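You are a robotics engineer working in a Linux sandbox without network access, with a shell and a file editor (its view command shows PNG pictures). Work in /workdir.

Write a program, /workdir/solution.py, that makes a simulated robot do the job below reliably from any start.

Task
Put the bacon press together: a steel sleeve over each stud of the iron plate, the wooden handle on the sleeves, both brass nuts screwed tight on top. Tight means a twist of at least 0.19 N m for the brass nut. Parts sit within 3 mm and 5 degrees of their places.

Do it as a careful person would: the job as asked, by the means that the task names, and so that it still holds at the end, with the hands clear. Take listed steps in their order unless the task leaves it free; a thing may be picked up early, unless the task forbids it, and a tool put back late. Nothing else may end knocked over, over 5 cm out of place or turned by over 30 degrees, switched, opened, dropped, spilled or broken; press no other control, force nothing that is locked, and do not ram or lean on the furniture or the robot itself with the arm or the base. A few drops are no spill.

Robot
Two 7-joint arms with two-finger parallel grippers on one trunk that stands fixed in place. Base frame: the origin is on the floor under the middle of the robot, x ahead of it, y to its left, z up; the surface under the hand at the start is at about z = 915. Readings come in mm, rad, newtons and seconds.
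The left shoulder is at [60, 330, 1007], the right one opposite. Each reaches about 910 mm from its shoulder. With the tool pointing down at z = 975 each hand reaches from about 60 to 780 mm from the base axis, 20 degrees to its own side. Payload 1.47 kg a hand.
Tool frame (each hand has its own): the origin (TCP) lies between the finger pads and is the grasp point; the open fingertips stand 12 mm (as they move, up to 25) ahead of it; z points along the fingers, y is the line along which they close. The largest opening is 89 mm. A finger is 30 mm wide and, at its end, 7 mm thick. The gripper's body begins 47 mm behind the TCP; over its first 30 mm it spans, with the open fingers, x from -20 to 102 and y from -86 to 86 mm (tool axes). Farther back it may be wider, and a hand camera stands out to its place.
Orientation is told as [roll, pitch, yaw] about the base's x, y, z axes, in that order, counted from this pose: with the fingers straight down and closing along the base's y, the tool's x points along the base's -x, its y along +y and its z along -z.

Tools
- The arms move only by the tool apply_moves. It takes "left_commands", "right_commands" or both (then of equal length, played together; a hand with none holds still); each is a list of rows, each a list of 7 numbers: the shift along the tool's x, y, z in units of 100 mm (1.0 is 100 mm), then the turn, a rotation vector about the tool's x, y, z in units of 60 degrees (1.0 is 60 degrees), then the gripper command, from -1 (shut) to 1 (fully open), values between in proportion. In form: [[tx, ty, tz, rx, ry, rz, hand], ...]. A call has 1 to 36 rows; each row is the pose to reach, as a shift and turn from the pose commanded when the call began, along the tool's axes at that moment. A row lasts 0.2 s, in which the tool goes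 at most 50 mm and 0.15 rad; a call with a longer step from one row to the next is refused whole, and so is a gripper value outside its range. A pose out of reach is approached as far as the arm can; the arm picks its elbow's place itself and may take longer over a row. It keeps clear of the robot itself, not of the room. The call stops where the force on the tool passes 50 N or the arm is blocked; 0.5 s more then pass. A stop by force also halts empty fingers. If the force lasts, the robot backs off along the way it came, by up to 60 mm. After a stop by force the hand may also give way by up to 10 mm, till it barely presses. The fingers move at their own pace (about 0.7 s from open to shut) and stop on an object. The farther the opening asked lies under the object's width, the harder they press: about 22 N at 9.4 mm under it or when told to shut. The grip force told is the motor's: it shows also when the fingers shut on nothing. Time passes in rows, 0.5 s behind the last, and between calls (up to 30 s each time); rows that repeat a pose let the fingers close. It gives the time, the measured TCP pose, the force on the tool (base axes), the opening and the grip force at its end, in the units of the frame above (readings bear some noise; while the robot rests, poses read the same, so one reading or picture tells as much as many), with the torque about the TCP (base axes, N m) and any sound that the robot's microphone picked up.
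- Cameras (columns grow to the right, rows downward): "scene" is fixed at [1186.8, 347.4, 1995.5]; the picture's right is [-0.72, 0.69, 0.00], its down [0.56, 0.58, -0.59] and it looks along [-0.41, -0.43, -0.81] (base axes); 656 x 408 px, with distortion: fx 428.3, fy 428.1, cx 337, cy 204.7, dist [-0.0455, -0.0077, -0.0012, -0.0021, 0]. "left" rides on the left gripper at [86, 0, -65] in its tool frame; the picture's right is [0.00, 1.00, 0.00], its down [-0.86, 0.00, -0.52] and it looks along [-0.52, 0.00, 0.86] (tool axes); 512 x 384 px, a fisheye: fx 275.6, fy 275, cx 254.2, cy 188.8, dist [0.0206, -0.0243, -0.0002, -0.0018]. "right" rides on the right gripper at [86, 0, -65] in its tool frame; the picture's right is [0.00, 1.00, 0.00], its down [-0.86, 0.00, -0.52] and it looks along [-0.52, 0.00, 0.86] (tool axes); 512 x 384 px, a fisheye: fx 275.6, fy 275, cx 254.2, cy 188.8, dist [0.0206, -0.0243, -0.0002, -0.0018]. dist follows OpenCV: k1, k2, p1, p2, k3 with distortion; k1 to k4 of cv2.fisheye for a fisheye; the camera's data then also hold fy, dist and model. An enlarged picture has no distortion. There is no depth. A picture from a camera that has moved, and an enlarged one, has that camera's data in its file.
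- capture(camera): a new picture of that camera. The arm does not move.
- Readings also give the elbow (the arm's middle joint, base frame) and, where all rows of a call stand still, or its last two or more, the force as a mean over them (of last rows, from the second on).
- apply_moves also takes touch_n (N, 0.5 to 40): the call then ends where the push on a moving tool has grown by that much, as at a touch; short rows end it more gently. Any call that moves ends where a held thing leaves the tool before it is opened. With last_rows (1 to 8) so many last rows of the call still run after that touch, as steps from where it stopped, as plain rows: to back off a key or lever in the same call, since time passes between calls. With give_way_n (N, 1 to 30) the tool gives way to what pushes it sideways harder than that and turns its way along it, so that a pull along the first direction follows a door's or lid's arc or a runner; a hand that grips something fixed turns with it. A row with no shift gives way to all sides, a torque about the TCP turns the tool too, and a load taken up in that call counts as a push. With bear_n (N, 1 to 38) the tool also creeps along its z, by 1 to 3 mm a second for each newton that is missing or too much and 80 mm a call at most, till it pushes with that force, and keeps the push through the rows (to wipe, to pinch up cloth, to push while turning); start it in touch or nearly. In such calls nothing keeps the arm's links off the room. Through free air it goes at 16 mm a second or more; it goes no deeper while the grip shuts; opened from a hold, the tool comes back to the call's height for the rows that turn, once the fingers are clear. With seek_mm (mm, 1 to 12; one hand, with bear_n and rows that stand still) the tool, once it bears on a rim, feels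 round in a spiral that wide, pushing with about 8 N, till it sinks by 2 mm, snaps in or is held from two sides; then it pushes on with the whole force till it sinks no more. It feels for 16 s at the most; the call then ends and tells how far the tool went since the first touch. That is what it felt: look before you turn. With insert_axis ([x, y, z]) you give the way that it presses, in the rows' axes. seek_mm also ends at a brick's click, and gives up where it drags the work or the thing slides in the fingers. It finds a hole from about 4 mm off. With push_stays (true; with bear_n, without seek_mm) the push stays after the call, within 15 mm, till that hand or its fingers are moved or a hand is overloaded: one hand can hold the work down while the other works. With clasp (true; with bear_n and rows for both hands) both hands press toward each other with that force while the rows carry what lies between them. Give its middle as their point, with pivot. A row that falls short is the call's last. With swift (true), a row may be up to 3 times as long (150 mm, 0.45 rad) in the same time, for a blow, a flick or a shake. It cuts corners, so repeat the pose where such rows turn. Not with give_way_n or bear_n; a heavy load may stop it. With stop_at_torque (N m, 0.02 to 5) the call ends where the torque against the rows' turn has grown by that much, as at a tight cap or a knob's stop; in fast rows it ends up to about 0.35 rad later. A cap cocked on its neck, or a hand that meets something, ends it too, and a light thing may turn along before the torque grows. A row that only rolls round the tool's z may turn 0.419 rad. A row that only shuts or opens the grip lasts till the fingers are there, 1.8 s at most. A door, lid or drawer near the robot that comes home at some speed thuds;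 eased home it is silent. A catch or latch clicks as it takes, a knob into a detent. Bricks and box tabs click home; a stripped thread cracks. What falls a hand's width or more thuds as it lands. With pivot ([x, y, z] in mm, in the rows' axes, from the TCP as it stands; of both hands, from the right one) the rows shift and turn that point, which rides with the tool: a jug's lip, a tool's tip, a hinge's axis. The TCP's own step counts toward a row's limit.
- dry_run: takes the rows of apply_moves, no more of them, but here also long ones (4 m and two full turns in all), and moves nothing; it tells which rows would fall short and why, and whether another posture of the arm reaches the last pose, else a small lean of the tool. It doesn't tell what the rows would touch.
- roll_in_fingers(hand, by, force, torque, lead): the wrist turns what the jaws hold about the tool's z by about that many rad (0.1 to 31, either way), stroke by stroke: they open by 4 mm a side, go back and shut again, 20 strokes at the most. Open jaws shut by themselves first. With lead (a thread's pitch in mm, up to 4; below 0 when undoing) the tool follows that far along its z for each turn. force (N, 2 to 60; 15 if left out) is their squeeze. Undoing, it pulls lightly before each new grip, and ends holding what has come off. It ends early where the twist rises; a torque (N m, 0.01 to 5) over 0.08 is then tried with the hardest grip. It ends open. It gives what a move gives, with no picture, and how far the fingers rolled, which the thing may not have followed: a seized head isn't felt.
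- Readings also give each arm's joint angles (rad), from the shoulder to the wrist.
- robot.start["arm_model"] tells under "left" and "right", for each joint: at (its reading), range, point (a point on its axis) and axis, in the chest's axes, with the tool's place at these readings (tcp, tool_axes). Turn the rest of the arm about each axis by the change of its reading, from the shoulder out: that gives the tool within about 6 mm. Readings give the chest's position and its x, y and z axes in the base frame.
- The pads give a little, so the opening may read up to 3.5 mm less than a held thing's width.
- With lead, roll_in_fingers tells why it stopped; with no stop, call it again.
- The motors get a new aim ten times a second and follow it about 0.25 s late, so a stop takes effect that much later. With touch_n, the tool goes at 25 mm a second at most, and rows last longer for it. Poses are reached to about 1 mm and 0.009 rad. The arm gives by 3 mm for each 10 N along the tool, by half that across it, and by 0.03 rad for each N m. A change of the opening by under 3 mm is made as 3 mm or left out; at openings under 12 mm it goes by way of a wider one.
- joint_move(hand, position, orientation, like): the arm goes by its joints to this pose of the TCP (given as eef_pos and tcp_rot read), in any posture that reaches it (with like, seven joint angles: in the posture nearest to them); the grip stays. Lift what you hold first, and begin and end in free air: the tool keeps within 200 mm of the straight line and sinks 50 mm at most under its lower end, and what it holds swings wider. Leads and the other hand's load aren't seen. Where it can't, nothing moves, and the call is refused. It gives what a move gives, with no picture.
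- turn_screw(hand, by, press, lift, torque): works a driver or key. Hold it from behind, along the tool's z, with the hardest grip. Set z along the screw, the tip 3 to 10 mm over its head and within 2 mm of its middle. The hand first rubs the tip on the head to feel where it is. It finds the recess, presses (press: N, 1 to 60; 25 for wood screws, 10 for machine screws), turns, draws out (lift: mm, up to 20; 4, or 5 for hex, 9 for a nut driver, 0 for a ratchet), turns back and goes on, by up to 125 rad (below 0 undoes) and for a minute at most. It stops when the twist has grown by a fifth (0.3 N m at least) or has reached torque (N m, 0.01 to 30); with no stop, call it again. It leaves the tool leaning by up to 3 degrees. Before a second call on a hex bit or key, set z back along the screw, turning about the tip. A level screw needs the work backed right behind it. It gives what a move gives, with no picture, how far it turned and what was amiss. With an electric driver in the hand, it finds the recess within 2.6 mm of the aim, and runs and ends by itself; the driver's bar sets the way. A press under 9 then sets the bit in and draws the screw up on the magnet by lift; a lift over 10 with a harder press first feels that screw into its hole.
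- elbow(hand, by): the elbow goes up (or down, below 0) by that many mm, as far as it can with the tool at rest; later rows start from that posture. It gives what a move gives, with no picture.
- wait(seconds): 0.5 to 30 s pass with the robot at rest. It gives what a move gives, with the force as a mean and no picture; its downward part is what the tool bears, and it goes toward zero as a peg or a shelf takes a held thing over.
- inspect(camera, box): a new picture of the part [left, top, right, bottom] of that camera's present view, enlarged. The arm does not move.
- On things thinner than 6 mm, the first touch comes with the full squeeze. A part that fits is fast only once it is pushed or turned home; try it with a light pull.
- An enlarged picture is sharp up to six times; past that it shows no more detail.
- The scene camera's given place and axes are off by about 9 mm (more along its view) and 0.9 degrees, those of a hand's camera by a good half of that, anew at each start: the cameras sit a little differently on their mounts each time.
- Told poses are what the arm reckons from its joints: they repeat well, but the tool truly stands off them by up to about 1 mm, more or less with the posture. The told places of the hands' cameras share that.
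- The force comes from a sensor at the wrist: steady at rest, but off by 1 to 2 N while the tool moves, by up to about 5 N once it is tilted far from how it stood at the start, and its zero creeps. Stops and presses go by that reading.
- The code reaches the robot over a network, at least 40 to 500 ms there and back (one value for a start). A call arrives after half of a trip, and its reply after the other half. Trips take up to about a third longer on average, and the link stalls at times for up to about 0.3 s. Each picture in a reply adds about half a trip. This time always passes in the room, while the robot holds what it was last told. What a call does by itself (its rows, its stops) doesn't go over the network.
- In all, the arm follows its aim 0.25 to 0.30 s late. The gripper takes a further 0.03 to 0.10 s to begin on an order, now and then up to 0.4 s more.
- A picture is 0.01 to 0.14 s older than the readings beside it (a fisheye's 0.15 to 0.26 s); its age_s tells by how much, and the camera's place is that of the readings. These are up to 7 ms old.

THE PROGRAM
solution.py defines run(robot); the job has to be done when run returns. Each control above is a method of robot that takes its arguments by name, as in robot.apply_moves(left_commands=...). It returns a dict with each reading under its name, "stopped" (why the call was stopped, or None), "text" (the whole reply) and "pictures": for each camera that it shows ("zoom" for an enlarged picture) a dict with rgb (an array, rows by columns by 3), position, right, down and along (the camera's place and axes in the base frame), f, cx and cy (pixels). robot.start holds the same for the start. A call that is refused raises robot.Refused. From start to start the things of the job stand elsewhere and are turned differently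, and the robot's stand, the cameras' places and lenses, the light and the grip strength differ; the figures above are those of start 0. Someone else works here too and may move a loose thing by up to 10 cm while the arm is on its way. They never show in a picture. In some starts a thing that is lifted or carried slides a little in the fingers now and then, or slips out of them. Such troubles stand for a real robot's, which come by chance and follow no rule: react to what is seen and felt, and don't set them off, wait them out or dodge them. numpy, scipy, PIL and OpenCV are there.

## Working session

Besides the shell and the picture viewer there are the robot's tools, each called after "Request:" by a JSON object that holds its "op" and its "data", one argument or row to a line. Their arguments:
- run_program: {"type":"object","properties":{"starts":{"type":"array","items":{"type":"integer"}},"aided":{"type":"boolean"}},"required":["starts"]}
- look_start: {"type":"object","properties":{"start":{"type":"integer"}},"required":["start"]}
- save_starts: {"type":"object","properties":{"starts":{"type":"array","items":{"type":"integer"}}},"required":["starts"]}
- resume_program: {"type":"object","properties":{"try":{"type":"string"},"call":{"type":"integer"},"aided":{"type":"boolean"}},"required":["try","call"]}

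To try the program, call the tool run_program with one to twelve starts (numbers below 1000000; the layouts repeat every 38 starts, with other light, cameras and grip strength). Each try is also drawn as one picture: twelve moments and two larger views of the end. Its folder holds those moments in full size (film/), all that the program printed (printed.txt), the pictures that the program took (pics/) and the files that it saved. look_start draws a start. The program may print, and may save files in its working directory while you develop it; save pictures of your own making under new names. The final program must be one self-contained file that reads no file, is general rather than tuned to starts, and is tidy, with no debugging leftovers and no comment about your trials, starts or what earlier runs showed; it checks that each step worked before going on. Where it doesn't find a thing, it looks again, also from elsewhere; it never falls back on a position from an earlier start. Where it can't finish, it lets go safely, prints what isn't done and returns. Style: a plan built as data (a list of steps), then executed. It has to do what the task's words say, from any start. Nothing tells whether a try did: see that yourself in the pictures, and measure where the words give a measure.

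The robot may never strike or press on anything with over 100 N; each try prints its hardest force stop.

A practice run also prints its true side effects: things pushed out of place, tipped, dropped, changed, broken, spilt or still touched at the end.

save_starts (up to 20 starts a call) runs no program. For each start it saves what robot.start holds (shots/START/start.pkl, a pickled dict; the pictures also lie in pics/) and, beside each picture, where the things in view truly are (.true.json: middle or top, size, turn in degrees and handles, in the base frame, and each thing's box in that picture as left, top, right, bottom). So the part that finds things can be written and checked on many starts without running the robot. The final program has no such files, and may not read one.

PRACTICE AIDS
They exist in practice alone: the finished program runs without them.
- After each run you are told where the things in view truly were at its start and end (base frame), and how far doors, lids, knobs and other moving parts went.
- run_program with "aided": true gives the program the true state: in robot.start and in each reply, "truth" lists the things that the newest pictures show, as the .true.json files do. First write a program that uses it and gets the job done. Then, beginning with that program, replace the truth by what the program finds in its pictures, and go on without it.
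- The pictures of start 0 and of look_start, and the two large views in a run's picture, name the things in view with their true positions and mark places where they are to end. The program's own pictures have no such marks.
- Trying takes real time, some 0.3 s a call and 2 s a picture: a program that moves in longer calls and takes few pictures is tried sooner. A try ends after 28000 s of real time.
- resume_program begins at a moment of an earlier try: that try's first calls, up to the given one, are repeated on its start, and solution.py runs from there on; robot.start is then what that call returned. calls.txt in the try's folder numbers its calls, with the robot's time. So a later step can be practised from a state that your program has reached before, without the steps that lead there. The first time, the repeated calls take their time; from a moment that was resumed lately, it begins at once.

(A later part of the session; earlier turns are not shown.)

```bash
cd /workdir && wc -l src/*.py solution.py && cat src/a_base.py src/b_see.py
```

```text
   188 src/a_base.py
   190 src/b_see.py
   248 src/c_hand.py
   465 src/d_job.py
  1137 solution.py
  2228 total
"""Put the bacon press together: a sleeve on each stud, the handle on the sleeves, both nuts tight.

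Lengths are in mm and angles in degrees unless a name or a robot call says otherwise.
"""
from dataclasses import dataclass, replace
from typing import Callable

import cv2
import numpy as np
from scipy.optimize import least_squares, minimize
from scipy.spatial.transform import Rotation

UP = np.array([0.0, 0.0, 1.0])
DOWN = np.diag([-1.0, 1.0, -1.0])
COUNTER = 915.0
STUD_TIP = COUNTER + 77.0
STUD_OFFSET = 45.0
HANDLE_TOP = COUNTER + 65.0
CLEAR = STUD_TIP + 14.0
FINGERTIP = 25.5
THREAD_PITCH = 1.0
TWIST_WANTED = 0.3
FAINT, SURE, PLAIN = 0.6, 0.8, 1.2
ALL_ROUND = 0.4


class Mishap(Exception):
    """A step did not turn out as meant and may be tried again."""


# Geometry

def unit(vector):
    return vector / np.linalg.norm(vector)


def turn(vector):
    return Rotation.from_rotvec(vector).as_matrix()


def yawed(degrees):
    return turn(UP * np.radians(degrees))


def wrap(degrees):
    return (degrees + 180.0) % 360.0 - 180.0


def bearing(vector):
    return np.degrees(np.arctan2(vector[1], vector[0]))


def apart(a, b):
    return np.hypot(a[0] - b[0], a[1] - b[1])


def tool_axes(heading, lean=0.0):
    """Tool axes for a heading about the vertical and a lean that lifts the camera's side."""
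    return Rotation.from_euler("yz", [lean, heading], degrees=True).as_matrix() @ DOWN


# Outlines: rows of a point and a tangent, about a thing's middle, for an eye at a given place

def ring(radius, centre, count, start=0.0, sweep=360.0):
    angle = np.radians(start + sweep * (np.arange(count) + 0.5) / count)
    out = np.c_[np.cos(angle), np.sin(angle), 0 * angle]
    return np.c_[centre + radius * out, np.cross(UP, out)]


def line(first, last, count):
    return np.c_[np.linspace(first, last, count), np.tile(unit(np.subtract(last, first)), (count, 1))]


def flanks(radius, top, bottom, eye, count):
    side = yawed(bearing(eye))[:, 1] * radius
    return np.vstack([line(s + UP * top, s + UP * bottom, count) for s in (side, -side)])


def slab(length, width, height, corner, fillet, eye):
    """Silhouette of a block with round corners and edges."""
    x, y, pieces = length / 2 - corner, width / 2 - corner, []
    for quarter, (a, b) in enumerate([(1, 1), (-1, 1), (-1, -1), (1, -1)]):
        pieces.append(ring(corner, (a * x, b * y, 0), 4, 90.0 * quarter, 90.0))
    for s in (1, -1):
        pieces.append(line([s * x, s * width / 2, 0], [-s * x, s * width / 2, 0], 18))
        pieces.append(line([s * length / 2, -s * y, 0], [s * length / 2, s * y, 0], int(18 * y / x) + 2))
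    points, tangents = np.hsplit(np.vstack(pieces), 2)
    out = np.cross(tangents, UP)
    slant = np.arctan2(((eye - points) * out).sum(1), eye[2])[:, None]
    drop = np.sign(slant) * (height / 2 - fillet) + fillet * np.sin(slant)
    return np.c_[points + out * fillet * (np.cos(slant) - 1) - UP * drop, tangents]


def sleeve_outline(eye):
    rise = np.degrees(np.arctan2(eye[2] - 18.0, np.hypot(eye[0], eye[1])))
    count = 20 if rise > 25.0 else 8
    pieces = [ring(8.62, UP * 18.0, 2 * count)]
    if rise > 12.0:
        pieces += [ring(4.12, UP * 18.0, count), ring(3.33, UP * 17.35, count)]
    if rise < 75.0:
        pieces += [flanks(9.0, 16.0, -16.0, eye, 10), ring(9.0, UP * -17.5, 14, bearing(eye) - 80.0, 160.0)]
    return np.vstack(pieces)


def nut_outline(eye):
    rise = np.degrees(np.arctan2(eye[2] - 7.5, np.hypot(eye[0], eye[1])))
    if rise > 25.0:
        return np.vstack([ring(11.93, UP * 7.5, 44), ring(3.39, UP * 7.5, 26)])
    return np.vstack([ring(11.93, UP * 7.5, 20, bearing(eye) + 90.0, 180.0), flanks(12.7, 6.0, -6.0, eye, 8),
                      ring(11.93, UP * -7.5, 20, bearing(eye) - 90.0, 180.0)])


def handle_outline(eye):
    holes = [ring(3.55, (s * STUD_OFFSET, 0, 9.0), 26) for s in (1, -1)]
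    return np.vstack(holes + [slab(135.4, 28.3, 18.0, 8.9, 2.2, eye)])


def plate_outline(eye):
    return slab(177.0, 111.0, 8.0, 13.7, 3.0, eye)


def stud_outline(eye):
    return np.vstack([ring(1.96, 0 * UP, 24), flanks(3.04, -2.0, -11.0, eye, 8),
                      ring(3.04, UP * -1.5, 12, bearing(eye) + 90.0, 180.0),
                      ring(3.04, UP * -11.65, 12, bearing(eye) - 90.0, 180.0)])


@dataclass(frozen=True)
class Kind:
    name: str
    outline: Callable
    length: float
    width: float
    height: float
    count: int = 1
    seat: float = 0.0
    bite: float = 0.0

    @property
    def round(self):
        return self.length == self.width


PLATE = Kind("plate", plate_outline, 177.0, 111.0, 8.0)
STUD = Kind("stud", stud_outline, 6.0, 6.0, 24.0)
SLEEVE = Kind("sleeve", sleeve_outline, 18.0, 18.0, 36.0, count=2, seat=COUNTER + 29.0, bite=20.0)
HANDLE = Kind("handle", handle_outline, 135.4, 28.0, 18.0, count=1, seat=COUNTER + 56.0, bite=15.5)
NUT = Kind("nut", nut_outline, 26.0, 26.0, 15.0, count=2, seat=COUNTER + 78.0, bite=12.5)
PARTS = (HANDLE, NUT, SLEEVE)


@dataclass(frozen=True, eq=False)
class Thing:
    """A thing's middle and axes (z along its hole), and how well a picture bore out its outline.

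    The score is the mean over the whole outline, the support the mean over its weaker half.
    """
    kind: Kind
    centre: np.ndarray
    axes: np.ndarray
    score: float = 0.0
    support: float = 0.0

    @property
    def upright(self):
        return abs(self.axes[2, 2]) > 0.7

    @property
    def depth(self):
        """How far its underside lies below its middle."""
        return (self.kind.height if self.upright else self.kind.width) / 2

    @property
    def credible(self):
        """Any corner looks like half of a fallen part, so that one has to show all round."""
        return self.score > SURE and (self.upright or self.support > ALL_ROUND)

    def at(self, height):
        return replace(self, centre=np.r_[self.centre[:2], height])

    def cloud(self):
        """Points that fill its shape."""
        kind = self.kind
        spans = [np.linspace(-s / 2, s / 2, int(s / 9) + 2) for s in (kind.length, kind.width, kind.height)]
        points = np.stack(np.meshgrid(*spans), -1).reshape(-1, 3)
        if kind.round:
            points[:, :2] *= kind.width / 2 / np.maximum(np.hypot(points[:, :1], points[:, 1:2]), kind.width / 2)
        return self.centre + points @ self.axes.T


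# Seeing

def sample(image, pixels):
    pixels = pixels.astype(np.float32)
    return cv2.remap(image, pixels[..., 0], pixels[..., 1], cv2.INTER_LINEAR)


def shift(direction, span):
    """A freedom for View.fit: a twist that moves an outline by about 1 mm, and how far to search."""
    return np.r_[direction, 0.0, 0.0, 0.0], span


def spin(axis, radius, degrees):
    return np.r_[0.0, 0.0, 0.0, axis / radius], np.radians(degrees) * radius


def level(kind, span, degrees=0.0):
    """Freedoms of a thing that stands on a level surface."""
    shifts = [shift([1.0, 0.0, 0.0], span), shift([0.0, 1.0, 0.0], span)]
    return shifts if kind.round else shifts + [spin(UP, kind.length / 2.5, degrees)]


class View:
    """A picture together with the corrected place of its camera."""

    def __init__(self, picture, fix):
        self.lens, self.rgb, self.slopes = picture, picture["rgb"], {}
        self.correct(fix)

    def correct(self, fix):
        told = np.array([self.lens[key] for key in ("right", "down", "along")]).T
        self.place, self.axes = self.lens["position"] + told @ fix[:3], told @ turn(fix[3:])
        return self

    def project(self, points):
        return pixels_of((points - self.place) @ self.axes, self.lens)

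    def scale(self, point):
        return self.lens["f"] / np.linalg.norm(point - self.place)

    def nearer(self, thing, rise):
        """The freedom along the line of sight, by so much height either way."""
        way = (self.place - thing.centre) / max(thing.kind.length, thing.kind.height)
        return shift(way, rise / abs(way[2]))

    def slid_to(self, thing, height):
        """The thing, moved along the line of sight until its middle is at a height."""
        sight = thing.centre + UP * thing.depth / 2 - self.place
        return replace(thing, centre=thing.centre + sight * (height - thing.centre[2]) / sight[2])

    def hides(self, points, point):
        """Whether any of some points lies on the line of sight through a point."""
        offsets, sight = points - self.place, unit(point - self.place)
        return (np.linalg.norm(offsets - np.outer(offsets @ sight, sight), axis=1) < 7.0).any()

    def edges(self, blur):
        """Structure tensor of the picture at a blur in pixels, and the level of its grain."""
        if blur not in self.slopes:
            image = cv2.GaussianBlur(np.log(self.rgb.astype(np.float32) + 20.0), (0, 0), blur)
            gx, gy = cv2.Sobel(image, -1, 1, 0), cv2.Sobel(image, -1, 0, 1)
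            tensor = np.dstack([(gx * gx).sum(2), (gx * gy).sum(2), (gy * gy).sum(2)])
            grain = np.sqrt(np.median(tensor[..., 0] + tensor[..., 2]))
            self.slopes[blur] = tensor, 1.5 * grain + 0.03 / blur
        return self.slopes[blur]

    def agreement(self, points, tangents, blur):
        """How well the picture's edges run along a line at each of its points (0: not at all)."""
        tensor, grain = self.edges(blur)
        pixels = self.project(points)
        way = self.project(points + 0.05 * tangents) - pixels
        x, y = np.moveaxis(way / (np.linalg.norm(way, axis=-1, keepdims=True) + 1e-9), -1, 0)
        xx, xy, yy = np.moveaxis(sample(tensor, pixels), -1, 0)
        along = np.maximum(xx * x * x + 2 * xy * x * y + yy * y * y, 0.0)
        across = np.maximum(xx + yy - along, 0.0)
        return np.log((np.sqrt(across) + grain) / (np.sqrt(along) + grain))

    def fit(self, thing, freedoms, coarse=0.6):
        """The thing, moved within its freedoms to where its outline best lies on the picture's edges."""
        outline = thing.kind.outline((self.place - thing.centre) @ thing.axes)
        points, tangents = outline[:, :3] @ thing.axes.T, outline[:, 3:] @ thing.axes.T
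        twists, spans = (np.array(column) for column in zip(*freedoms))
        scale = self.scale(thing.centre)

        def scores(amounts, blur):
            moves = np.atleast_2d(amounts) @ twists
            back = turn(-moves[:, 3:])
            return self.agreement(thing.centre + moves[:, None, :3] + points @ back, tangents @ back, blur)

        def cost(amounts, blur):
            return np.maximum(np.abs(amounts) - spans - step, 0.0).sum() - scores(amounts, blur).mean()

        step = max(coarse, 1.0 / scale)
        blurs = sorted({round(max(scale * mm, 1.0), 1) for mm in (0.7 * coarse, 0.3 * coarse, 0.1)}, reverse=True)
        grid = np.meshgrid(*[step * np.arange(-(span // step), span // step + 1) for span in spans])
        grid = np.stack(grid, -1).reshape(-1, len(spans))
        batches = np.array_split(grid, len(grid) // 1000 + 1)
        best = grid[np.argmax(np.concatenate([scores(batch, blurs[0]).mean(1) for batch in batches]))]
        for blur in blurs:
            simplex = best + np.vstack([0 * best, np.eye(len(best)) * blur / scale])
            options = dict(initial_simplex=simplex, xatol=0.03, fatol=2e-3)
            best = minimize(cost, best, args=(blur,), method="Nelder-Mead", options=options).x
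        move, ranked = best @ twists, np.sort(scores(best, blurs[-1])[0])
        return Thing(thing.kind, thing.centre + move[:3], turn(move[3:]) @ thing.axes,
                     ranked.mean(), ranked[:len(ranked) // 2].mean())

    def recognise(self, guess, floors, span, coarse):
        """The best fit of a part near the line of sight to a guess, on a floor between two heights."""
        def fit_as(axes, freedoms, coarse):
            thing = replace(guess, axes=axes)
            thing = self.slid_to(thing, np.mean(floors) + thing.depth)
            depth = [self.nearer(thing, np.ptp(floors) / 2)] if np.ptp(floors) else []
            return self.fit(thing, level(guess.kind, span, 7.0) + freedoms + depth, coarse)

        fits = [fit_as(guess.axes, [], coarse)]
        if guess.kind.round and fits[0].support < SURE:
            for yaw in bearing(self.place - guess.centre) + np.arange(-82.5, 90.0, 15.0):
                fits.append(fit_as(yawed(yaw) @ turn([0.0, np.pi / 2, 0.0]), [spin(UP, 15.0, 4.0)], 1.5 * coarse))
        return max(fits, key=lambda thing: thing.support + 0.3 * thing.score)


def pixels_of(local, lens):
    flat, depth = local[..., :2], local[..., 2:]
    if lens.get("model") == "fisheye":
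        off = np.linalg.norm(flat, axis=-1, keepdims=True) + 1e-9
        angle = np.minimum(np.arctan2(off, depth), 1.35)
        flat = flat / off * angle * np.polyval(np.r_[lens["dist"][::-1], 1.0], angle ** 2)
    else:
        flat = flat / np.maximum(depth, 1.0)
    return flat * [lens["f"], lens.get("fy", lens["f"])] + [lens["cx"], lens["cy"]]


class Chart:
    """The counter from above, drawn from one picture, with the places where a part may lie."""
    PITCH = 2.0
    GROUND = np.stack(np.broadcast_arrays(np.arange(160.0, 900.0, PITCH)[:, None],
                                          np.arange(-600.0, 600.0, PITCH), COUNTER + 10.0), -1)

    def __init__(self, view, seen):
        colour = np.log(sample(view.rgb, view.project(self.GROUND)).astype(np.float32) + 8.0)
        light = colour.mean(2)
        low, high = np.percentile(light[seen], [70, 92])
        colour -= np.median(colour[seen & (light >= low) & (light <= high)], axis=0)
        self.light = colour.mean(2)
        red, green, blue = np.moveaxis(colour, -1, 0)
        yellow = (green - blue > 0.56) & (red - green < 0.62 * (green - blue))
        self.masks = {NUT: seen & yellow, HANDLE: seen & (red - blue > 0.36) & ~yellow,
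                      PLATE: seen & (self.light < -0.9) & (red - blue < 0.3)}
        white = self.shrunk(seen & (self.light > -0.55) & (red - blue < 0.25), 8.0)
        hull = np.zeros(seen.shape, np.uint8)
        if white.any():
            cv2.fillConvexPoly(hull, cv2.convexHull(cv2.findNonZero(white.astype(np.uint8))), 1)
        near = np.linalg.norm(self.GROUND[..., :2] - view.place[:2], axis=-1) < 420.0
        self.searched = self.shrunk(seen, 8.0) & near & ~self.shrunk(hull == 0, 25.0)
        self.bare = white & near & (np.hypot(*np.gradient(cv2.GaussianBlur(self.light, (0, 0), 1.0))) < 0.035)

    @classmethod
    def shrunk(cls, mask, distance):
        return cv2.distanceTransform(mask.astype(np.uint8), cv2.DIST_L2, 5) * cls.PITCH > distance

    def peaks(self, response, least, radius):
        """Cells where a response peaks, strongest first."""
        size = 2 * int(radius / self.PITCH) + 1
        top = response >= cv2.dilate(response, np.ones((size, size)))
        kept = []
        for cell in sorted(map(tuple, np.argwhere(top & self.searched & (response > least))), key=response.item)[::-1]:
            if all(apart(cell, other) * self.PITCH > radius for other in kept):
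                kept.append(cell)
        return kept

    def patches(self, kind):
        """Guesses for a kind of thing from its colour and size."""
        reach = int((kind.length / 2 + 30.0) / self.PITCH)
        offsets = np.moveaxis(np.mgrid[-reach:reach + 1, -reach:reach + 1], 0, -1) * self.PITCH
        yaws, responses = [0.0] if kind.round else np.arange(0.0, 180.0, 6.0), []
        for yaw in yaws:
            beyond = (np.abs(offsets @ yawed(yaw)[:2, :2]) - [kind.length / 2, kind.width / 2]).max(-1)
            inside, around = beyond < -2.0, (beyond > 6.0) & (beyond < 16.0)
            kernel = (inside / inside.sum() - 1.5 * around / around.sum()).astype(np.float32)
            responses.append(cv2.filter2D(self.masks[kind].astype(np.float32), -1, kernel))
        best = np.argmax(responses, axis=0)
        cells = self.peaks(np.max(responses, axis=0), 0.2 if kind.round else 0.4, kind.length * 0.8)
        return [Thing(kind, self.GROUND[cell], yawed(yaws[best[cell]])) for cell in cells[:kind.count + 2]]

    def specks(self):
        """Guesses for a sleeve, which has no colour of its own: small things, plainest first."""
        corners = cv2.cornerMinEigenVal(cv2.GaussianBlur(self.light, (0, 0), 0.8), 7)
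        cells = self.peaks(np.sqrt(np.maximum(corners, 0.0)), 0.012, 18.0)
        return [Thing(SLEEVE, self.GROUND[cell], np.eye(3)) for cell in cells]
```

```bash
cd /workdir && cat src/c_hand.py
```

```text
# Moving

class Hand:
    """One arm with its gripper and camera."""

    def __init__(self, robot, side):
        self.robot, self.side = robot, side
        self.sign = 1.0 if side == "left" else -1.0
        self.shoulder = np.array([60.0, 330.0 * self.sign, 1007.0])
        self.grip, self.held, self.fix, self.bias = 1.0, None, np.zeros(6), np.zeros(3)
        self.read(robot.start)
        self.lens = robot.start["pictures"][side]
        told = View(self.lens, self.fix)
        self.mount, self.mount_axes = (told.place - self.tcp) @ self.axes, self.axes.T @ told.axes

    def read(self, reply):
        self.tcp = reply[self.side + "_eef_pos"] + self.bias
        self.axes = Rotation.from_euler("xyz", reply[self.side + "_tcp_rot"]).as_matrix() @ DOWN
        self.width = reply[self.side + "_grip_width"]
        self.force = np.array(reply[self.side + "_ft_force"], float)  #D
        self.torque = np.array(reply[self.side + "_torque"], float)  #D
        self.wrist = np.degrees(reply[self.side + "_joint angles"][6])
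        return reply

    def align(self, stands):
        """Split the camera's told offsets from the TCP into its place on the hand and a bias of the readings."""
        factors = np.vstack([np.c_[axes, np.eye(3)[:, :2]] for axes, _ in stands])
        solved = np.linalg.lstsq(factors, np.concatenate([offset for _, offset in stands]), rcond=None)[0]
        self.mount, self.bias = solved[:3], np.r_[solved[3:], 0.0]

    def azimuth(self, point):
        return bearing(point - self.shoulder)

    def wrist_at(self, tcp, axes):
        """About where the last joint would stand in a pose."""
        return self.sign * wrap(bearing(axes[:, 1]) - 90.0 - self.azimuth(tcp) - 166.0 * self.sign)

    def slack(self, tcp, axes):
        """How much farther the arm could stretch in a pose; below 0 the pose is out of reach."""
        to_wrist = tcp - 247.0 * axes[:, 2] - self.shoulder
        along = to_wrist @ axes[:, 2]
        return 648.8 - np.hypot(along, np.linalg.norm(to_wrist - along * axes[:, 2]) - 76.0)

    def strain(self, poses):
        """A cost for a set of poses that grows near the arm's limits."""
        slack = min(self.slack(*pose) for pose in poses)
        wrist = max(abs(self.wrist_at(*pose)) for pose in poses)
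        if slack < 2.0 or wrist > 148.0:
            return np.inf
        return max(0.0, 35.0 - slack) / 12.0 + (wrist / 130.0) ** 4

    def drawn_in(self, tcp, axes):
        """The nearest place toward the shoulder that is within easy reach."""
        inward = yawed(self.azimuth(tcp))[:, 0] * -5.0
        for _ in range(80):
            if self.slack(tcp, axes) > 6.0:
                break
            tcp = tcp + inward
        return tcp

    def rows(self, rows, **options):
        commands = [[float(value) for value in (*row, self.grip)] for row in rows]
        reply = self.read(self.robot.apply_moves(**{self.side + "_commands": commands}, **options))
        note('   mv', self.side[0], len(rows), options, self.tcp, 'w', self.width, 'F', self.force, 'T', self.torque, reply['stopped'])  #D
        if self.held and self.width < self.held.kind.width - 6.0:
            name, self.held = self.held.kind.name, None
            raise Mishap(f"the {name} slipped out of the {self.side} hand")
        return reply["stopped"]

    def move(self, tcp, axes=None, opening=None, step=40.0, rest=1, **options):
        """Go straight to a pose; tells why the move was stopped, if it was."""
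        if opening is not None:
            self.grip = np.clip(opening / 44.5 - 1.0, -1.0, 1.0)
        way = (tcp - self.tcp) @ self.axes
        swing = np.zeros(3) if axes is None else Rotation.from_matrix(self.axes.T @ axes).as_rotvec()
        count = int(np.clip(np.ceil(max(np.linalg.norm(way) / step, np.linalg.norm(swing) / 0.13)), 1, 36 - rest))
        last = np.r_[way / 100.0, swing / np.radians(60.0)]
        return self.rows([last * min(row / count, 1.0) for row in range(1, count + rest + 1)], **options)

    def go(self, tcp, axes, **options):
        """Go through free air to a pose, turning the way that the wrist allows."""
        wrist = self.wrist + wrap(self.wrist_at(self.tcp, self.axes) - self.wrist)
        swing = self.sign * (self.wrist_at(tcp, axes) - wrist) + wrap(self.azimuth(tcp) - self.azimuth(self.tcp))
        legs = int(abs(swing) // 140.0) + 1
        for left in range(legs, 1, -1):
            if self.move(self.tcp + (tcp - self.tcp) / left, yawed(swing / legs) @ self.axes, rest=0, **options):
                raise Mishap(f"the {self.side} arm was stopped on its way")
        for _ in range(2):
            if self.move(tcp, axes, **options):
                raise Mishap(f"the {self.side} arm was stopped on its way")
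            if np.linalg.norm(self.tcp - tcp) < 4.0 and np.abs(self.axes - axes).max() < 0.04:
                return
        raise Mishap(f"the {self.side} arm fell short of a pose")

    def settle(self, tcp, axes):
        """Go to a pose nearby and take out what is left of the arm's error."""
        self.go(tcp, axes, step=15.0)
        for _ in range(3):
            if apart(self.tcp, tcp) < 0.45 and np.abs(self.axes - axes).max() < 0.006:
                break
            self.move(tcp, axes)

    def set_opening(self, opening):
        self.move(self.tcp, opening=opening, rest=4)

    def backed_off(self, tcp, axes):
        """The place behind a pose, along the tool, where the fingers pass over the studs."""
        lowest = tcp[2] + FINGERTIP * axes[2, 2] - 15.0 * abs(axes[2, 0])
        return tcp + axes[:, 2] * min(0.0, (CLEAR + 4.0 - lowest) / axes[2, 2])

    def withdraw(self):
        clear = self.backed_off(self.tcp, self.axes)
        if np.linalg.norm(clear - self.tcp) > 2.0:
            self.move(clear, step=20.0)

    def park(self):
        home = np.array([250.0, 420.0 * self.sign, 1170.0])
        if np.linalg.norm(self.tcp - home) > 10.0:
            self.withdraw()
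            self.go(home, tool_axes(90.0 * self.sign))

    def view_of(self, picture):
        """The view in a picture of this hand's camera, which also tells best where the hand has come to rest."""
        told = View(picture, np.zeros(6))
        self.axes = told.axes @ self.mount_axes.T
        self.tcp = told.place - self.axes @ self.mount
        return told.correct(self.fix)

    def capture(self):
        return self.view_of(self.robot.capture(camera=self.side)["pictures"][self.side])

    def camera(self):
        place, axes = self.tcp + self.axes @ self.mount, self.axes @ self.mount_axes
        return place + axes @ self.fix[:3], axes @ turn(self.fix[3:])

    def look(self, thing, margin):
        """An enlarged picture of a thing and a margin round it."""
        place, axes = self.camera()
        pixels = pixels_of((thing.cloud() - place) @ axes, self.lens)
        size = np.array(self.lens["rgb"].shape[1::-1]) - 1
        half = np.ptp(pixels, axis=0).max() / 2 + margin * self.lens["f"] / np.linalg.norm(thing.centre - place)
        half = int(np.clip(half, 36, size.min() // 2))
        middle = np.clip((pixels.min(0) + pixels.max(0)) / 2, half, size - half).astype(int)
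        reply = self.robot.inspect(camera=self.side, box=[int(edge) for edge in (*(middle - half), *(middle + half))])
        return self.view_of(reply["pictures"]["zoom"])

    def sees(self, points):
        """Which points are in the camera's picture and not behind the shut fingers."""
        place, axes = self.camera()
        middle = np.array(self.lens["rgb"].shape[1::-1]) / 2
        off = pixels_of((points - place) @ axes, self.lens) - middle
        framed = (np.abs(off) < middle - 4.0).all(-1) & (np.linalg.norm(off, axis=-1) < self.lens["f"])
        eye, sight = (place - self.tcp) @ self.axes, (points - place) @ self.axes
        share = (17.0 - eye[0]) / np.minimum(sight[..., 0], -1e-6)
        y, z = eye[1] + share * sight[..., 1], eye[2] + share * sight[..., 2]
        hidden = (share < 1.0) & (z < 29.0) & (np.abs(y) < np.interp(z, [-36, -14, 12, 14], [90, 24, 20, 11]))
        return framed & ~hidden

    def take(self, thing):
        self.held = replace(thing, centre=(thing.centre - self.tcp) @ self.axes, axes=self.axes.T @ thing.axes)

    def load(self):
        """The held part in the base frame."""
        return replace(self.held, centre=self.tcp + self.axes @ self.held.centre, axes=self.axes @ self.held.axes)

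    def raise_load(self):
        self.move(self.tcp + carried(self.load()).centre - self.load().centre, step=10.0)

    def release(self):
        kind, self.held = self.held.kind, None
        self.set_opening(opening_for(kind))
        self.withdraw()

    def roll(self, tcp, angle):
        """Roll a nut in the fingers by so many rad; tells whether the twist wanted was reached."""
        self.settle(tcp, tool_axes(bearing(self.axes[:, 1]) - 90.0))
        twist = dict(torque=TWIST_WANTED) if angle > 0.0 else dict(force=60.0)
        lead = float(np.copysign(THREAD_PITCH, angle))
        reply = self.read(self.robot.roll_in_fingers(hand=self.side, by=angle, lead=lead, **twist))
        note(' roll', angle, self.tcp - tcp, reply[self.side + '_tcp_rot'], reply.get('fingers rolled'), reply.get('strokes'), reply['stopped'])  #D
        return angle > 0.0 and "torque asked" in (reply["stopped"] or "")


# Choosing grips

@dataclass(frozen=True, eq=False)
class Grip:
    """A tool pose that takes a part, and the part as it then lies in the tool's frame."""
    tcp: np.ndarray
    axes: np.ndarray
    held: Thing
    lean: float


def pose_for(held, target):
    """The tool pose that brings a held part to a target."""
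    axes = target.axes @ held.axes.T
    return target.centre - axes @ held.centre, axes


def carried(thing):
    """The thing at the height where it passes over the studs."""
    return thing.at(max(CLEAR + thing.depth, thing.centre[2]))


def grip_on(part, heading, lean):
    kind, axes, slope = part.kind, tool_axes(heading, lean), np.sin(np.radians(abs(lean)))
    if part.upright:
        touch, final_lean = -0.2 * lean, lean
        rise = max(kind.height / 2 - kind.bite, 2.5 + (15.0 + touch) * slope - kind.height / 2)
    else:
        touch, final_lean = np.sign(lean) * ((kind.width / 2 - 2.0) / slope - 15.0), lean - 90.0 * np.sign(lean)
        rise = 0.0
    tcp = part.centre + UP * rise - axes @ [touch, 0.0, FINGERTIP]
    return Grip(tcp, axes, Thing(kind, (part.centre - tcp) @ axes, tool_axes(0.0, final_lean).T), lean)


def grips_on(part):
    if not part.upright:
        headings, leans = bearing(part.axes[:, 2]) + np.array([0.0, 180.0]), (-28.0, 62.0)
    elif part.kind.round:
        headings, leans = np.arange(0.0, 360.0, 15.0), (0.0, 10.0, 20.0, 30.0)
    else:
        headings, leans = bearing(part.axes[:, 0]) + np.array([0.0, 180.0]), (0.0, 10.0, 20.0, 30.0)
    return [grip_on(part, heading, lean) for heading in headings for lean in leans]


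def opening_for(kind):
    return kind.width + 18.0


def clearance(tcp, axes, opening, points):
    """Least distance between the gripper and some points."""
    gap = opening / 2
    boxes = np.array([[-15, 15, gap + 8, 3, 26], [-15, 15, gap + 18, -20, 3], [-20, 20, gap + 42, -77, -20],
                      [20, 102, 35, -95, -47], [-45, 45, 66, -250, -77]])
    x, y, z = ((points - tcp) @ axes).T[:, :, None]
    beyond = [np.maximum(boxes[:, 0] - x, x - boxes[:, 1]), np.abs(y) - boxes[:, 2],
              np.maximum(boxes[:, 3] - z, z - boxes[:, 4])]
    return np.linalg.norm(np.maximum(beyond, 0.0), axis=0).min()


def crowding(tcp, axes, kind, obstacles):
    """A cost that grows as the open gripper comes near other things."""
    room = clearance(tcp, axes, opening_for(kind), obstacles)
    return max(0.0, 16.0 - room) / 3.0 + (0.0 if room > 2.0 else 20.0)
```

```bash
cd /workdir && cat src/d_job.py | head -420
```

```text
# The job

STATIONS = [("left", [390.0, 190.0, 1190.0], 0.0), ("right", [390.0, -190.0, 1190.0], 0.0),
            ("left", [570.0, 170.0, 1170.0], 5.0), ("right", [570.0, -170.0, 1170.0], -5.0),
            ("left", [520.0, 0.0, 1150.0], 90.0), ("right", [520.0, 0.0, 1150.0], -90.0),
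            ("left", [520.0, 360.0, 1170.0], 30.0), ("right", [520.0, -360.0, 1170.0], -30.0)]
CALIBRATION_VIEWS = [(50.0, 0.0, [40.0, 0.0, 190.0]), (50.0, 0.0, [0.0, 0.0, 110.0]),
                     (110.0, 0.0, [10.0, 45.0, 110.0]), (110.0, 0.0, [10.0, -45.0, 110.0]),
                     (180.0, 0.0, [0.0, 0.0, 110.0]), (180.0, 25.0, [0.0, 0.0, 120.0]),
                     (180.0, 0.0, [60.0, 0.0, 110.0]), (240.0, 0.0, [0.0, 0.0, 110.0])]
ROLLS = (12.0, 12.0, 24.0, -3.0, 12.0)
CARRY_STEP = 18.0


class Scene:
    """What is known of the counter: the plate, which of its seats are filled, the loose parts and the bare places."""

    def __init__(self, filled=()):
        self.plate, self.filled, self.loose = None, set(filled), []
        self.bare = np.zeros(Chart.GROUND.shape[:2], bool)

    def mounted(self, kind):
        return sum(other is kind for other, _ in self.filled)

    def missing(self, kind):
        return kind.count > self.mounted(kind) + sum(thing.kind is kind for thing in self.loose)

    def seats(self, kind):
        offsets = [] if not self.plate else [STUD_OFFSET, -STUD_OFFSET] if kind.round else [0.0]
        return [Thing(kind, self.plate.centre + offset * self.plate.axes[:, 0], self.plate.axes).at(kind.seat)
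                for offset in offsets]

    def free_seats(self, kind):
        return [seat for index, seat in enumerate(self.seats(kind)) if (kind, index) not in self.filled]

    def known(self, kind):
        return ([seat for index, seat in enumerate(self.seats(kind)) if (kind, index) in self.filled]
                + [thing for thing in self.loose if thing.kind is kind])

    def fill(self, part):
        """Count a part as mounted if it is at a seat."""
        for index, seat in enumerate(self.seats(part.kind)):
            if part.upright and apart(part.centre, seat.centre) < 14.0 and abs(part.centre[2] - seat.centre[2]) < 12.0:
                self.filled.add((part.kind, index))
                return True
        return False

    def over_plate(self, point):
        return self.plate and (np.abs((point - self.plate.centre) @ self.plate.axes)[:2] < [86.0, 54.0]).all()

    def floor(self, point):
        return COUNTER + PLATE.height if self.over_plate(point) else COUNTER

    def rested(self, view, part):
        """A part whose height was judged by its size, set on the surface that is near its underside."""
        for floor in (self.floor(part.centre), HANDLE_TOP):
            if abs(part.centre[2] - part.depth - floor) < 0.03 * (view.place[2] - floor):
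                return view.slid_to(part, floor + part.depth)
        return part

    def standing(self, apart_from=None):
        """Points that fill everything known to stand above the plate's top."""
        clouds = [thing.cloud() for kind in PARTS for thing in self.known(kind) if thing is not apart_from]
        studs = [np.linspace(seat.at(COUNTER).centre, seat.at(STUD_TIP).centre, 16) for seat in self.seats(SLEEVE)]
        return np.vstack(clouds + studs + [np.zeros((1, 3))])

    def obstacles(self, part):
        return np.vstack([self.standing(part)] + ([] if self.over_plate(part.centre) else [self.plate.cloud()]))

    def spots(self, kind):
        """Places on bare counter where a part may be set down, the handiest first."""
        free = Chart.GROUND[::15, ::15][Chart.shrunk(self.bare, kind.length / 2 + 30.0)[::15, ::15]]
        nearest = sorted(free, key=lambda place: apart(place, [430.0, 0.0]))[:12]
        return [Thing(kind, place, np.eye(3)).at(COUNTER + kind.height / 2) for place in nearest]


class Job:
    def __init__(self, robot):
        self.robot = robot
        self.hands = {side: Hand(robot, side) for side in ("left", "right")}
        self.scene, self.stale = Scene(), True
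        self.refuge, self.blocked = None, []

    def use(self, hand):
        for other in self.hands.values():
            if other is not hand:
                other.park()
        hand.withdraw()
        return hand

    # Looking round

    def survey(self):
        """Look from one station after another until everything is accounted for."""
        scene = Scene(self.scene.filled)
        for station in STATIONS:
            self.scan(scene, *station)
            if scene.plate and not any(scene.missing(kind) for kind in PARTS):
                break
        note('survey', [(t.kind.name, t.centre, round(t.score, 2), t.upright) for t in [scene.plate] + scene.loose if t], 'filled', [(k.name, i) for k, i in scene.filled])  #D
        if not scene.plate:
            raise Mishap("the plate is nowhere to be seen")
        self.scene, self.stale = scene, False

    def scan(self, scene, side, tcp, heading):
        hand = self.use(self.hands[side])
        hand.go(np.array(tcp), tool_axes(heading), opening=0.0)
        view = hand.capture()
        chart = Chart(view, hand.sees(Chart.GROUND))
        scene.bare |= chart.bare
        scene.plate = scene.plate or self.find_plate(view, chart)
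        for kind in PARTS:
            if scene.missing(kind) and (scene.plate or not scene.filled):
                self.find_parts(scene, hand, view, chart, kind)

    def find_plate(self, view, chart):
        """The plate, with its ends named as before."""
        way = self.scene.plate.axes[:, 0] if self.scene.plate else np.array([0.0, 1.0, 0.0])
        for guess in chart.patches(PLATE):
            plate = view.fit(guess.at(COUNTER + PLATE.height / 2), level(PLATE, 16.0, 6.0), 2.0)
            note('  plate', plate.centre, plate.score, plate.support)  #D
            if plate.score > 1.4:
                return plate if plate.axes[:, 0] @ way > 0.0 else replace(plate, axes=yawed(180.0) @ plate.axes)
        return None

    def find_parts(self, scene, hand, view, chart, kind):
        """Look closely at each place where a picture hints at a part, and at the seats of the part last handled."""
        if kind is SLEEVE:
            specks = [speck for speck in chart.specks() if not view.hides(scene.standing(), speck.centre)][:14]
            guesses = [view.recognise(speck, [scene.floor(speck.centre)], 18.0, 1.5) for speck in specks]
            note('  specks', [(g.centre[:2].round(), round(g.score, 2), round(g.support, 2), g.upright) for g in guesses if g.score > 0.5])  #D
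            guesses = sorted((guess for guess in guesses if guess.score > 0.55), key=lambda guess: -guess.support)[:6]
            guesses = [replace(guess, axes=np.eye(3)) for guess in guesses]
        else:
            guesses = chart.patches(kind)
        if self.refuge and self.refuge.kind is kind:
            guesses += [seat for seat in scene.free_seats(kind) if hand.sees(seat.cloud()).all()]
        floors = [COUNTER - 18.0, kind.seat - kind.height / 2 + 10.0]
        for guess in guesses:
            if scene.missing(kind) and not any(view.hides(thing.cloud(), guess.centre) for thing in scene.known(kind)):
                close = hand.look(guess, 25.0)
                found = close.recognise(guess, floors, 15.0, 0.9 if kind.round else 1.8)
                note('  found', kind.name, found.centre, round(found.score, 2), round(found.support, 2), found.upright, truth(found))  #D
                if found.credible and not scene.fill(found):
                    found = scene.rested(close, found)
                    if all(apart(found.centre, other.centre) > 17.0 for other in scene.known(kind)):
                        scene.loose.append(found)

    def calibrate(self, side):
        """Find how the camera sits on a hand from views of one round part."""
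        hand, scene = self.hands[side], Scene()
        for station in (station for station in STATIONS if station[0] == side):
            self.scan(scene, *station)
            marks = [thing for thing in scene.loose if thing.kind.round and thing.upright]
            if marks:
                break
        else:
            raise Mishap(f"the {side} camera sees no round part")
        mark = min(marks, key=lambda thing: abs(apart(thing.centre, hand.shoulder) - 430.0))
        face = UP * mark.kind.height / 2
        mark, top = mark.at(COUNTER + face[2]), COUNTER + mark.kind.height
        sightings, stands, misses = [], [], []
        for heading, lean, offset in CALIBRATION_VIEWS:
            axes = tool_axes(hand.azimuth(mark.centre) + hand.sign * heading, lean)
            hand.go(hand.drawn_in(mark.centre + face - axes @ offset, axes), axes)
            span, reading = 20.0 if len(sightings) < 2 else 10.0, hand.tcp - hand.bias
            view = hand.look(mark, span + 4.0)
            stands.append((hand.axes, view.lens["position"] - reading))
            found = view.fit(mark, level(mark.kind, span) + [view.nearer(mark, span)], 0.7)
            if found.score > SURE:
                sightings.append((view, view.project(found.centre + face)))
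                hand.fix, point, misses = bundle(sightings, np.r_[mark.centre[:2], top])
                mark = replace(mark, centre=point - face)
        hand.align(stands)
        note('calibrated', side, mark.kind.name, mark.centre, hand.fix[:3], np.degrees(hand.fix[3:]), len(sightings), np.std(misses), 'mount', hand.mount, 'bias', hand.bias)  #D
        if len(sightings) < 6 or np.std(misses) > 0.6:
            hand.fix = np.zeros(6)
            raise Mishap(f"the {side} camera's views do not agree")

    # Fetching and fitting a part

    def fit(self, kind, number):
        """See to it that so many parts of a kind are on the studs."""
        for _ in range(4):
            if self.stale:
                self.survey()
            if self.scene.mounted(kind) >= number:
                return
            self.stale = True
            hand, part, grip, target = self.choose(kind)
            to_seat = target.centre[2] == kind.seat
            self.refuge = replace(part, axes=grip.axes @ grip.held.axes) if to_seat else target
            self.pick(hand, part, grip)
            if to_seat:
                self.mount(hand, target)
                self.scene.loose.remove(part)
                self.stale = False
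            else:
                self.set_down(hand, target)
        raise Mishap(f"the {kind.name} is not on the studs")

    def choose(self, kind):
        """The easiest way to bring a part to a seat, or else to a spot from where that can be done."""
        ways = [way for part in self.scene.loose if part.kind is kind
                for hand in self.hands.values() for way in self.ways(hand, part)]
        if not ways:
            raise Mishap(f"no {kind.name} is in sight and within reach")
        cost, *way = min(ways, key=lambda way: way[0])
        note('choose', kind.name, 'cost', round(cost, 1), way[0].side, way[1].centre, 'hd', round(bearing(way[2].axes[:, 1]) - 90), 'lean', way[2].lean, '->', way[3].centre, round(bearing(way[3].axes[:, 0])))  #D
        return way

    def ways(self, hand, part):
        """Each grip and target that a hand can manage with a part, after its cost."""
        obstacles, routes = self.scene.obstacles(part), {}
        for grip in grips_on(part):
            lifted = grip.tcp + carried(part).centre - part.centre
            poses = [(tcp, grip.axes) for tcp in (grip.tcp, hand.backed_off(grip.tcp, grip.axes), lifted)]
            cost = hand.strain(poses) + abs(grip.lean) / 12.0
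            if cost == np.inf:
                continue
            cost += crowding(grip.tcp, grip.axes, part.kind, obstacles)
            cost += 6.0 * sum(apart(grip.tcp, tcp) < 25.0 and abs(grip.axes[:, 1] @ axes[:, 1]) > 0.85
                              for tcp, axes in self.blocked)
            if grip.lean not in routes:
                routes[grip.lean] = self.routes(hand, grip.held, part.upright, obstacles)
            for extra, target in routes[grip.lean]:
                swing = hand.wrist_at(*pose_for(grip.held, target)) - hand.wrist_at(grip.tcp, grip.axes)
                extra += abs(swing) / 150.0 + apart(part.centre, target.centre) / 400.0
                yield cost + extra, hand, part, grip, target

    def routes(self, hand, held, to_seat, obstacles):
        """Costs and targets for a held part: free seats if it may go there, and else spots on the counter."""
        kind, routes = held.kind, []
        for seat in self.scene.free_seats(kind) if to_seat else []:
            for yaw in np.arange(0.0, 360.0, 20.0 if kind.round else 180.0):
                target = replace(seat, axes=yawed(yaw) @ seat.axes)
                routes.append((hand.strain([pose_for(held, t) for t in (target, carried(target))]), target))
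        if all(cost == np.inf for cost, _ in routes):
            for spot in self.scene.spots(kind):
                for yaw in np.arange(0.0, 360.0, 30.0):
                    target = replace(spot, axes=yawed(yaw))
                    cost = hand.strain([pose_for(held, t) for t in (target, carried(target))])
                    if cost < np.inf:
                        cost += crowding(*pose_for(held, target), kind, obstacles)
                        routes.append((10.0 + cost + apart(spot.centre, [430.0, 0.0]) / 50.0, target))
        return sorted((route for route in routes if route[0] < np.inf), key=lambda route: route[0])[:24]

    def pick(self, hand, part, grip):
        """Look at a part from close by, take it and lift it."""
        kind = part.kind
        self.use(hand).go(hand.backed_off(grip.tcp, grip.axes), grip.axes, opening=opening_for(kind))
        view, turning = hand.look(part, 16.0), [] if part.upright else [spin(UP, 15.0, 10.0)]
        part = view.fit(part, level(kind, 12.0, 5.0) + turning + [view.nearer(part, 10.0)], 0.7 if kind.round else 1.4)
        note(' hover', part.centre, part.score, part.support, truth(part))  #D
        if not part.credible:
            raise Mishap(f"the {kind.name} is no longer where it was")
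        part = self.scene.rested(view, part)
        grip = max(grips_on(part), key=lambda other: np.trace(other.axes.T @ grip.axes))
        touched = hand.move(grip.tcp - grip.axes[:, 2] * (kind.bite + 8.0), grip.axes, step=20.0, rest=0)
        touched = touched or hand.move(grip.tcp, grip.axes, step=2.5, touch_n=4.0)
        if touched and np.linalg.norm(hand.tcp - grip.tcp) > 3.0:
            self.blocked.append((grip.tcp, grip.axes))
            raise Mishap(f"the fingers met something on their way to the {kind.name}")
        hand.set_opening(0.0)
        if abs(hand.width - kind.width + 1.0) > 3.0:
            raise Mishap(f"the fingers did not close on the {kind.name}")
        gripped = replace(part, axes=grip.axes @ grip.held.axes)
        if part.upright:
            seen = hand.look(gripped, 8.0).fit(gripped, level(kind, 4.0, 2.0), 0.4)
            note(' gripped', (seen.centre - part.centre) @ hand.axes, seen.score, seen.support, 'in hand', (seen.centre - hand.tcp) @ hand.axes)  #D
            gripped = seen if seen.score > SURE else gripped
        hand.take(gripped)
        hand.go(hand.tcp + carried(part).centre - part.centre, hand.axes, step=CARRY_STEP)

    def check_hold(self, hand):
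        """Measure again how the part lies in the fingers."""
        view = hand.look(hand.load(), 12.0)
        part, across = hand.load(), hand.axes[:, 1]
        seen = view.fit(part, level(part.kind, 1.0, 0.5), 0.3)
        note(' hold', (seen.centre - part.centre) @ hand.axes, seen.score, part.score)  #D
        if np.linalg.norm(seen.centre - part.centre) > 0.5 or seen.score < 0.75 * part.score:
            size = max(part.kind.length, part.kind.height)
            freedoms = [shift(np.cross(across, unit(view.place - part.centre)), 12.0), shift(across, 0.0),
                        view.nearer(part, 10.0), spin(across, size / 3.0, 25.0)]
            slid = view.fit(view.fit(part, freedoms, 0.7), [(twist, 0.6) for twist, _ in freedoms], 0.3)
            note(' slid', (slid.centre - part.centre) @ hand.axes, np.degrees(Rotation.from_matrix(part.axes.T @ slid.axes).as_rotvec()), slid.score, truth(slid))  #D
            seen = max(seen, slid, key=lambda thing: thing.score)
        if seen.score < FAINT:
            raise Mishap(f"the {part.kind.name} cannot be made out in the fingers")
        hand.take(seen)

    def mount(self, hand, seat):
        """Put the held part over the stud or studs, lower it to its seat and see that it stays there."""
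        kind = seat.kind
        for _ in range(3):
            seat = self.aim(hand, seat)
            if self.lower(hand, seat):
                break
            hand.raise_load()
        else:
            raise Mishap(f"the {kind.name} does not go down on the stud")
        hand.release()
        seen = hand.look(seat, 10.0).fit(seat, level(kind, 3.0, 2.0), 0.5 if kind.round else 1.0)
        note(' confirm', seen.centre - seat.centre, seen.score, seen.support, truth(seen))  #D
        if seen.score < FAINT or not self.scene.fill(seen):
            raise Mishap(f"the {kind.name} is not to be seen at its seat")

    def aim(self, hand, seat):
        """The seat as this hand's camera finds it from close by, beside the part that it holds."""
        kind = seat.kind
        tcp, axes = pose_for(hand.held, carried(seat))
        across = axes[:, 1]
        back = unit(np.cross(across, UP))
        asides = [tcp + 22.0 * back] if kind.round else [tcp + 42.0 * back + s * 40.0 * across for s in (1, -1)]
        aside = max(asides, key=lambda place: hand.slack(place, axes))
        hand.go(hand.drawn_in(aside, axes), axes, step=CARRY_STEP)
        tips = []
        for offset in [0.0] if kind.round else [STUD_OFFSET, -STUD_OFFSET]:
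            guess = Thing(STUD, seat.centre + offset * seat.axes[:, 0], np.eye(3)).at(STUD_TIP)
            stud = hand.look(guess, 10.0).fit(guess, level(STUD, 11.0), 0.45)
            note(' stud', stud.centre - guess.centre, stud.score, stud.support)  #D
            if stud.score < SURE:
                raise Mishap("the stud is not where it was")
            tips.append(stud.centre)
        note(' spacing', apart(tips[0], tips[-1]))  #D
        self.check_hold(hand)
        axes = seat.axes if kind.round else yawed(bearing(tips[0] - tips[1]))
        return Thing(kind, np.mean(tips, axis=0), axes).at(kind.seat)

    def lower(self, hand, seat):
        """Thread the held part on by feel; tells whether it came to rest on its seat."""
        kind = seat.kind
        home, axes = pose_for(hand.held, seat)
        rim = home + UP * (STUD_TIP - kind.seat + kind.height / 2)
        hand.settle(rim + UP * 4.0, axes)
        note(' over', hand.tcp - rim)  #D
        if hand.move(rim - UP * 4.5, axes, step=0.8, touch_n=4.0) and hand.tcp[2] > rim[2] - 3.0:
            note(' TOUCHED', hand.tcp - rim)  #D
            down = [float(value) for value in -hand.axes[2]]
            hand.rows([np.zeros(6)] * 3, bear_n=6.0, seek_mm=2.5, insert_axis=down)
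            note(' SOUGHT', hand.tcp - rim)  #D
            if hand.tcp[2] > rim[2] - 3.0:
                return False
        for above, step, push in ((5.0, 4.0, 9.0), (-3.0, 0.8, 5.0)):
            if hand.tcp[2] > home[2] + above + 0.5:
                hand.move(np.r_[hand.tcp[:2], home[2] + above], step=step, touch_n=push)
        note(' seat depth', hand.tcp - home)  #D
        return hand.tcp[2] < home[2] + 2.5

    def set_down(self, hand, target):
        """Stand the held part on what is beneath a target."""
        hand.go(*pose_for(hand.held, carried(target)), step=CARRY_STEP)
        tcp, axes = pose_for(hand.held, target)
        if not hand.move(tcp + UP * 14.0, axes, step=5.0, touch_n=5.0):
            hand.move(tcp - UP * 6.0, axes, step=1.0, touch_n=3.5)
        note(' set down', hand.tcp - tcp)  #D
        hand.release()

    # Screwing a nut tight

    def tighten(self, index):
        """Run a nut down until the wrist feels the twist, and see that it then sits on the handle."""
        if self.stale:
            self.survey()
        self.stale = True
        seat = self.scene.seats(NUT)[index]
        hand = self.use(min(self.hands.values(), key=lambda hand: apart(hand.shoulder, seat.centre)))
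        axes = tool_axes(hand.azimuth(seat.centre) + hand.sign * 166.0)
        nut = self.find_nut(hand, seat, axes)
        tcp = nut.at(HANDLE_TOP + 5.0 + FINGERTIP).centre
        hand.go(hand.backed_off(tcp, axes), axes)
        if hand.move(tcp, axes, step=3.0, touch_n=4.0):
            raise Mishap("the fingers met something on their way to the nut")
        tight = any(hand.roll(tcp, angle) for angle in ROLLS)
        hand.set_opening(opening_for(NUT))
        hand.withdraw()
        if not tight:
            raise Mishap("the nut does not come tight")
        if self.find_nut(hand, nut, axes).centre[2] - NUT.height / 2 > HANDLE_TOP + 3.0:
            raise Mishap("the nut is stuck above the handle")
        self.stale = False

    def find_nut(self, hand, guess, axes):
        """Measure a nut on its stud from nearly straight above."""
        above = guess.at(NUT.seat).centre - axes @ [60.0, 0.0, 56.0]
        hand.go(hand.drawn_in(above, axes), axes, opening=opening_for(NUT))
        view = hand.look(guess, 16.0)
        nut = view.fit(guess, level(NUT, 13.0) + [view.nearer(guess, 9.0)], 0.6)
        note(' nut', nut.centre, nut.score, nut.support, truth(nut))  #D
        if nut.score < SURE:
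            raise Mishap("no nut is to be seen on the stud")
        return nut

    # Ending

    def let_go(self):
        """Set down what a hand still holds and draw the hands back."""
        self.stale = True
        for hand in self.hands.values():
            if hand.held:
                hand.raise_load()
                self.set_down(hand, self.refuge)
            hand.set_opening(max(hand.width, opening_for(HANDLE)))
            hand.withdraw()

    def clear(self):
        for hand in self.hands.values():
            hand.park()

    def attempt(self, title, action, *arguments):
        """Try a step, and try it again after each mishap; tells whether it is done."""
        note('==', title)  #D
        for _ in range(TRIES):
            try:
                action(self, *arguments)
                return True
            except (Mishap, self.robot.Refused) as trouble:
                print(f"{title}: {trouble}")
```

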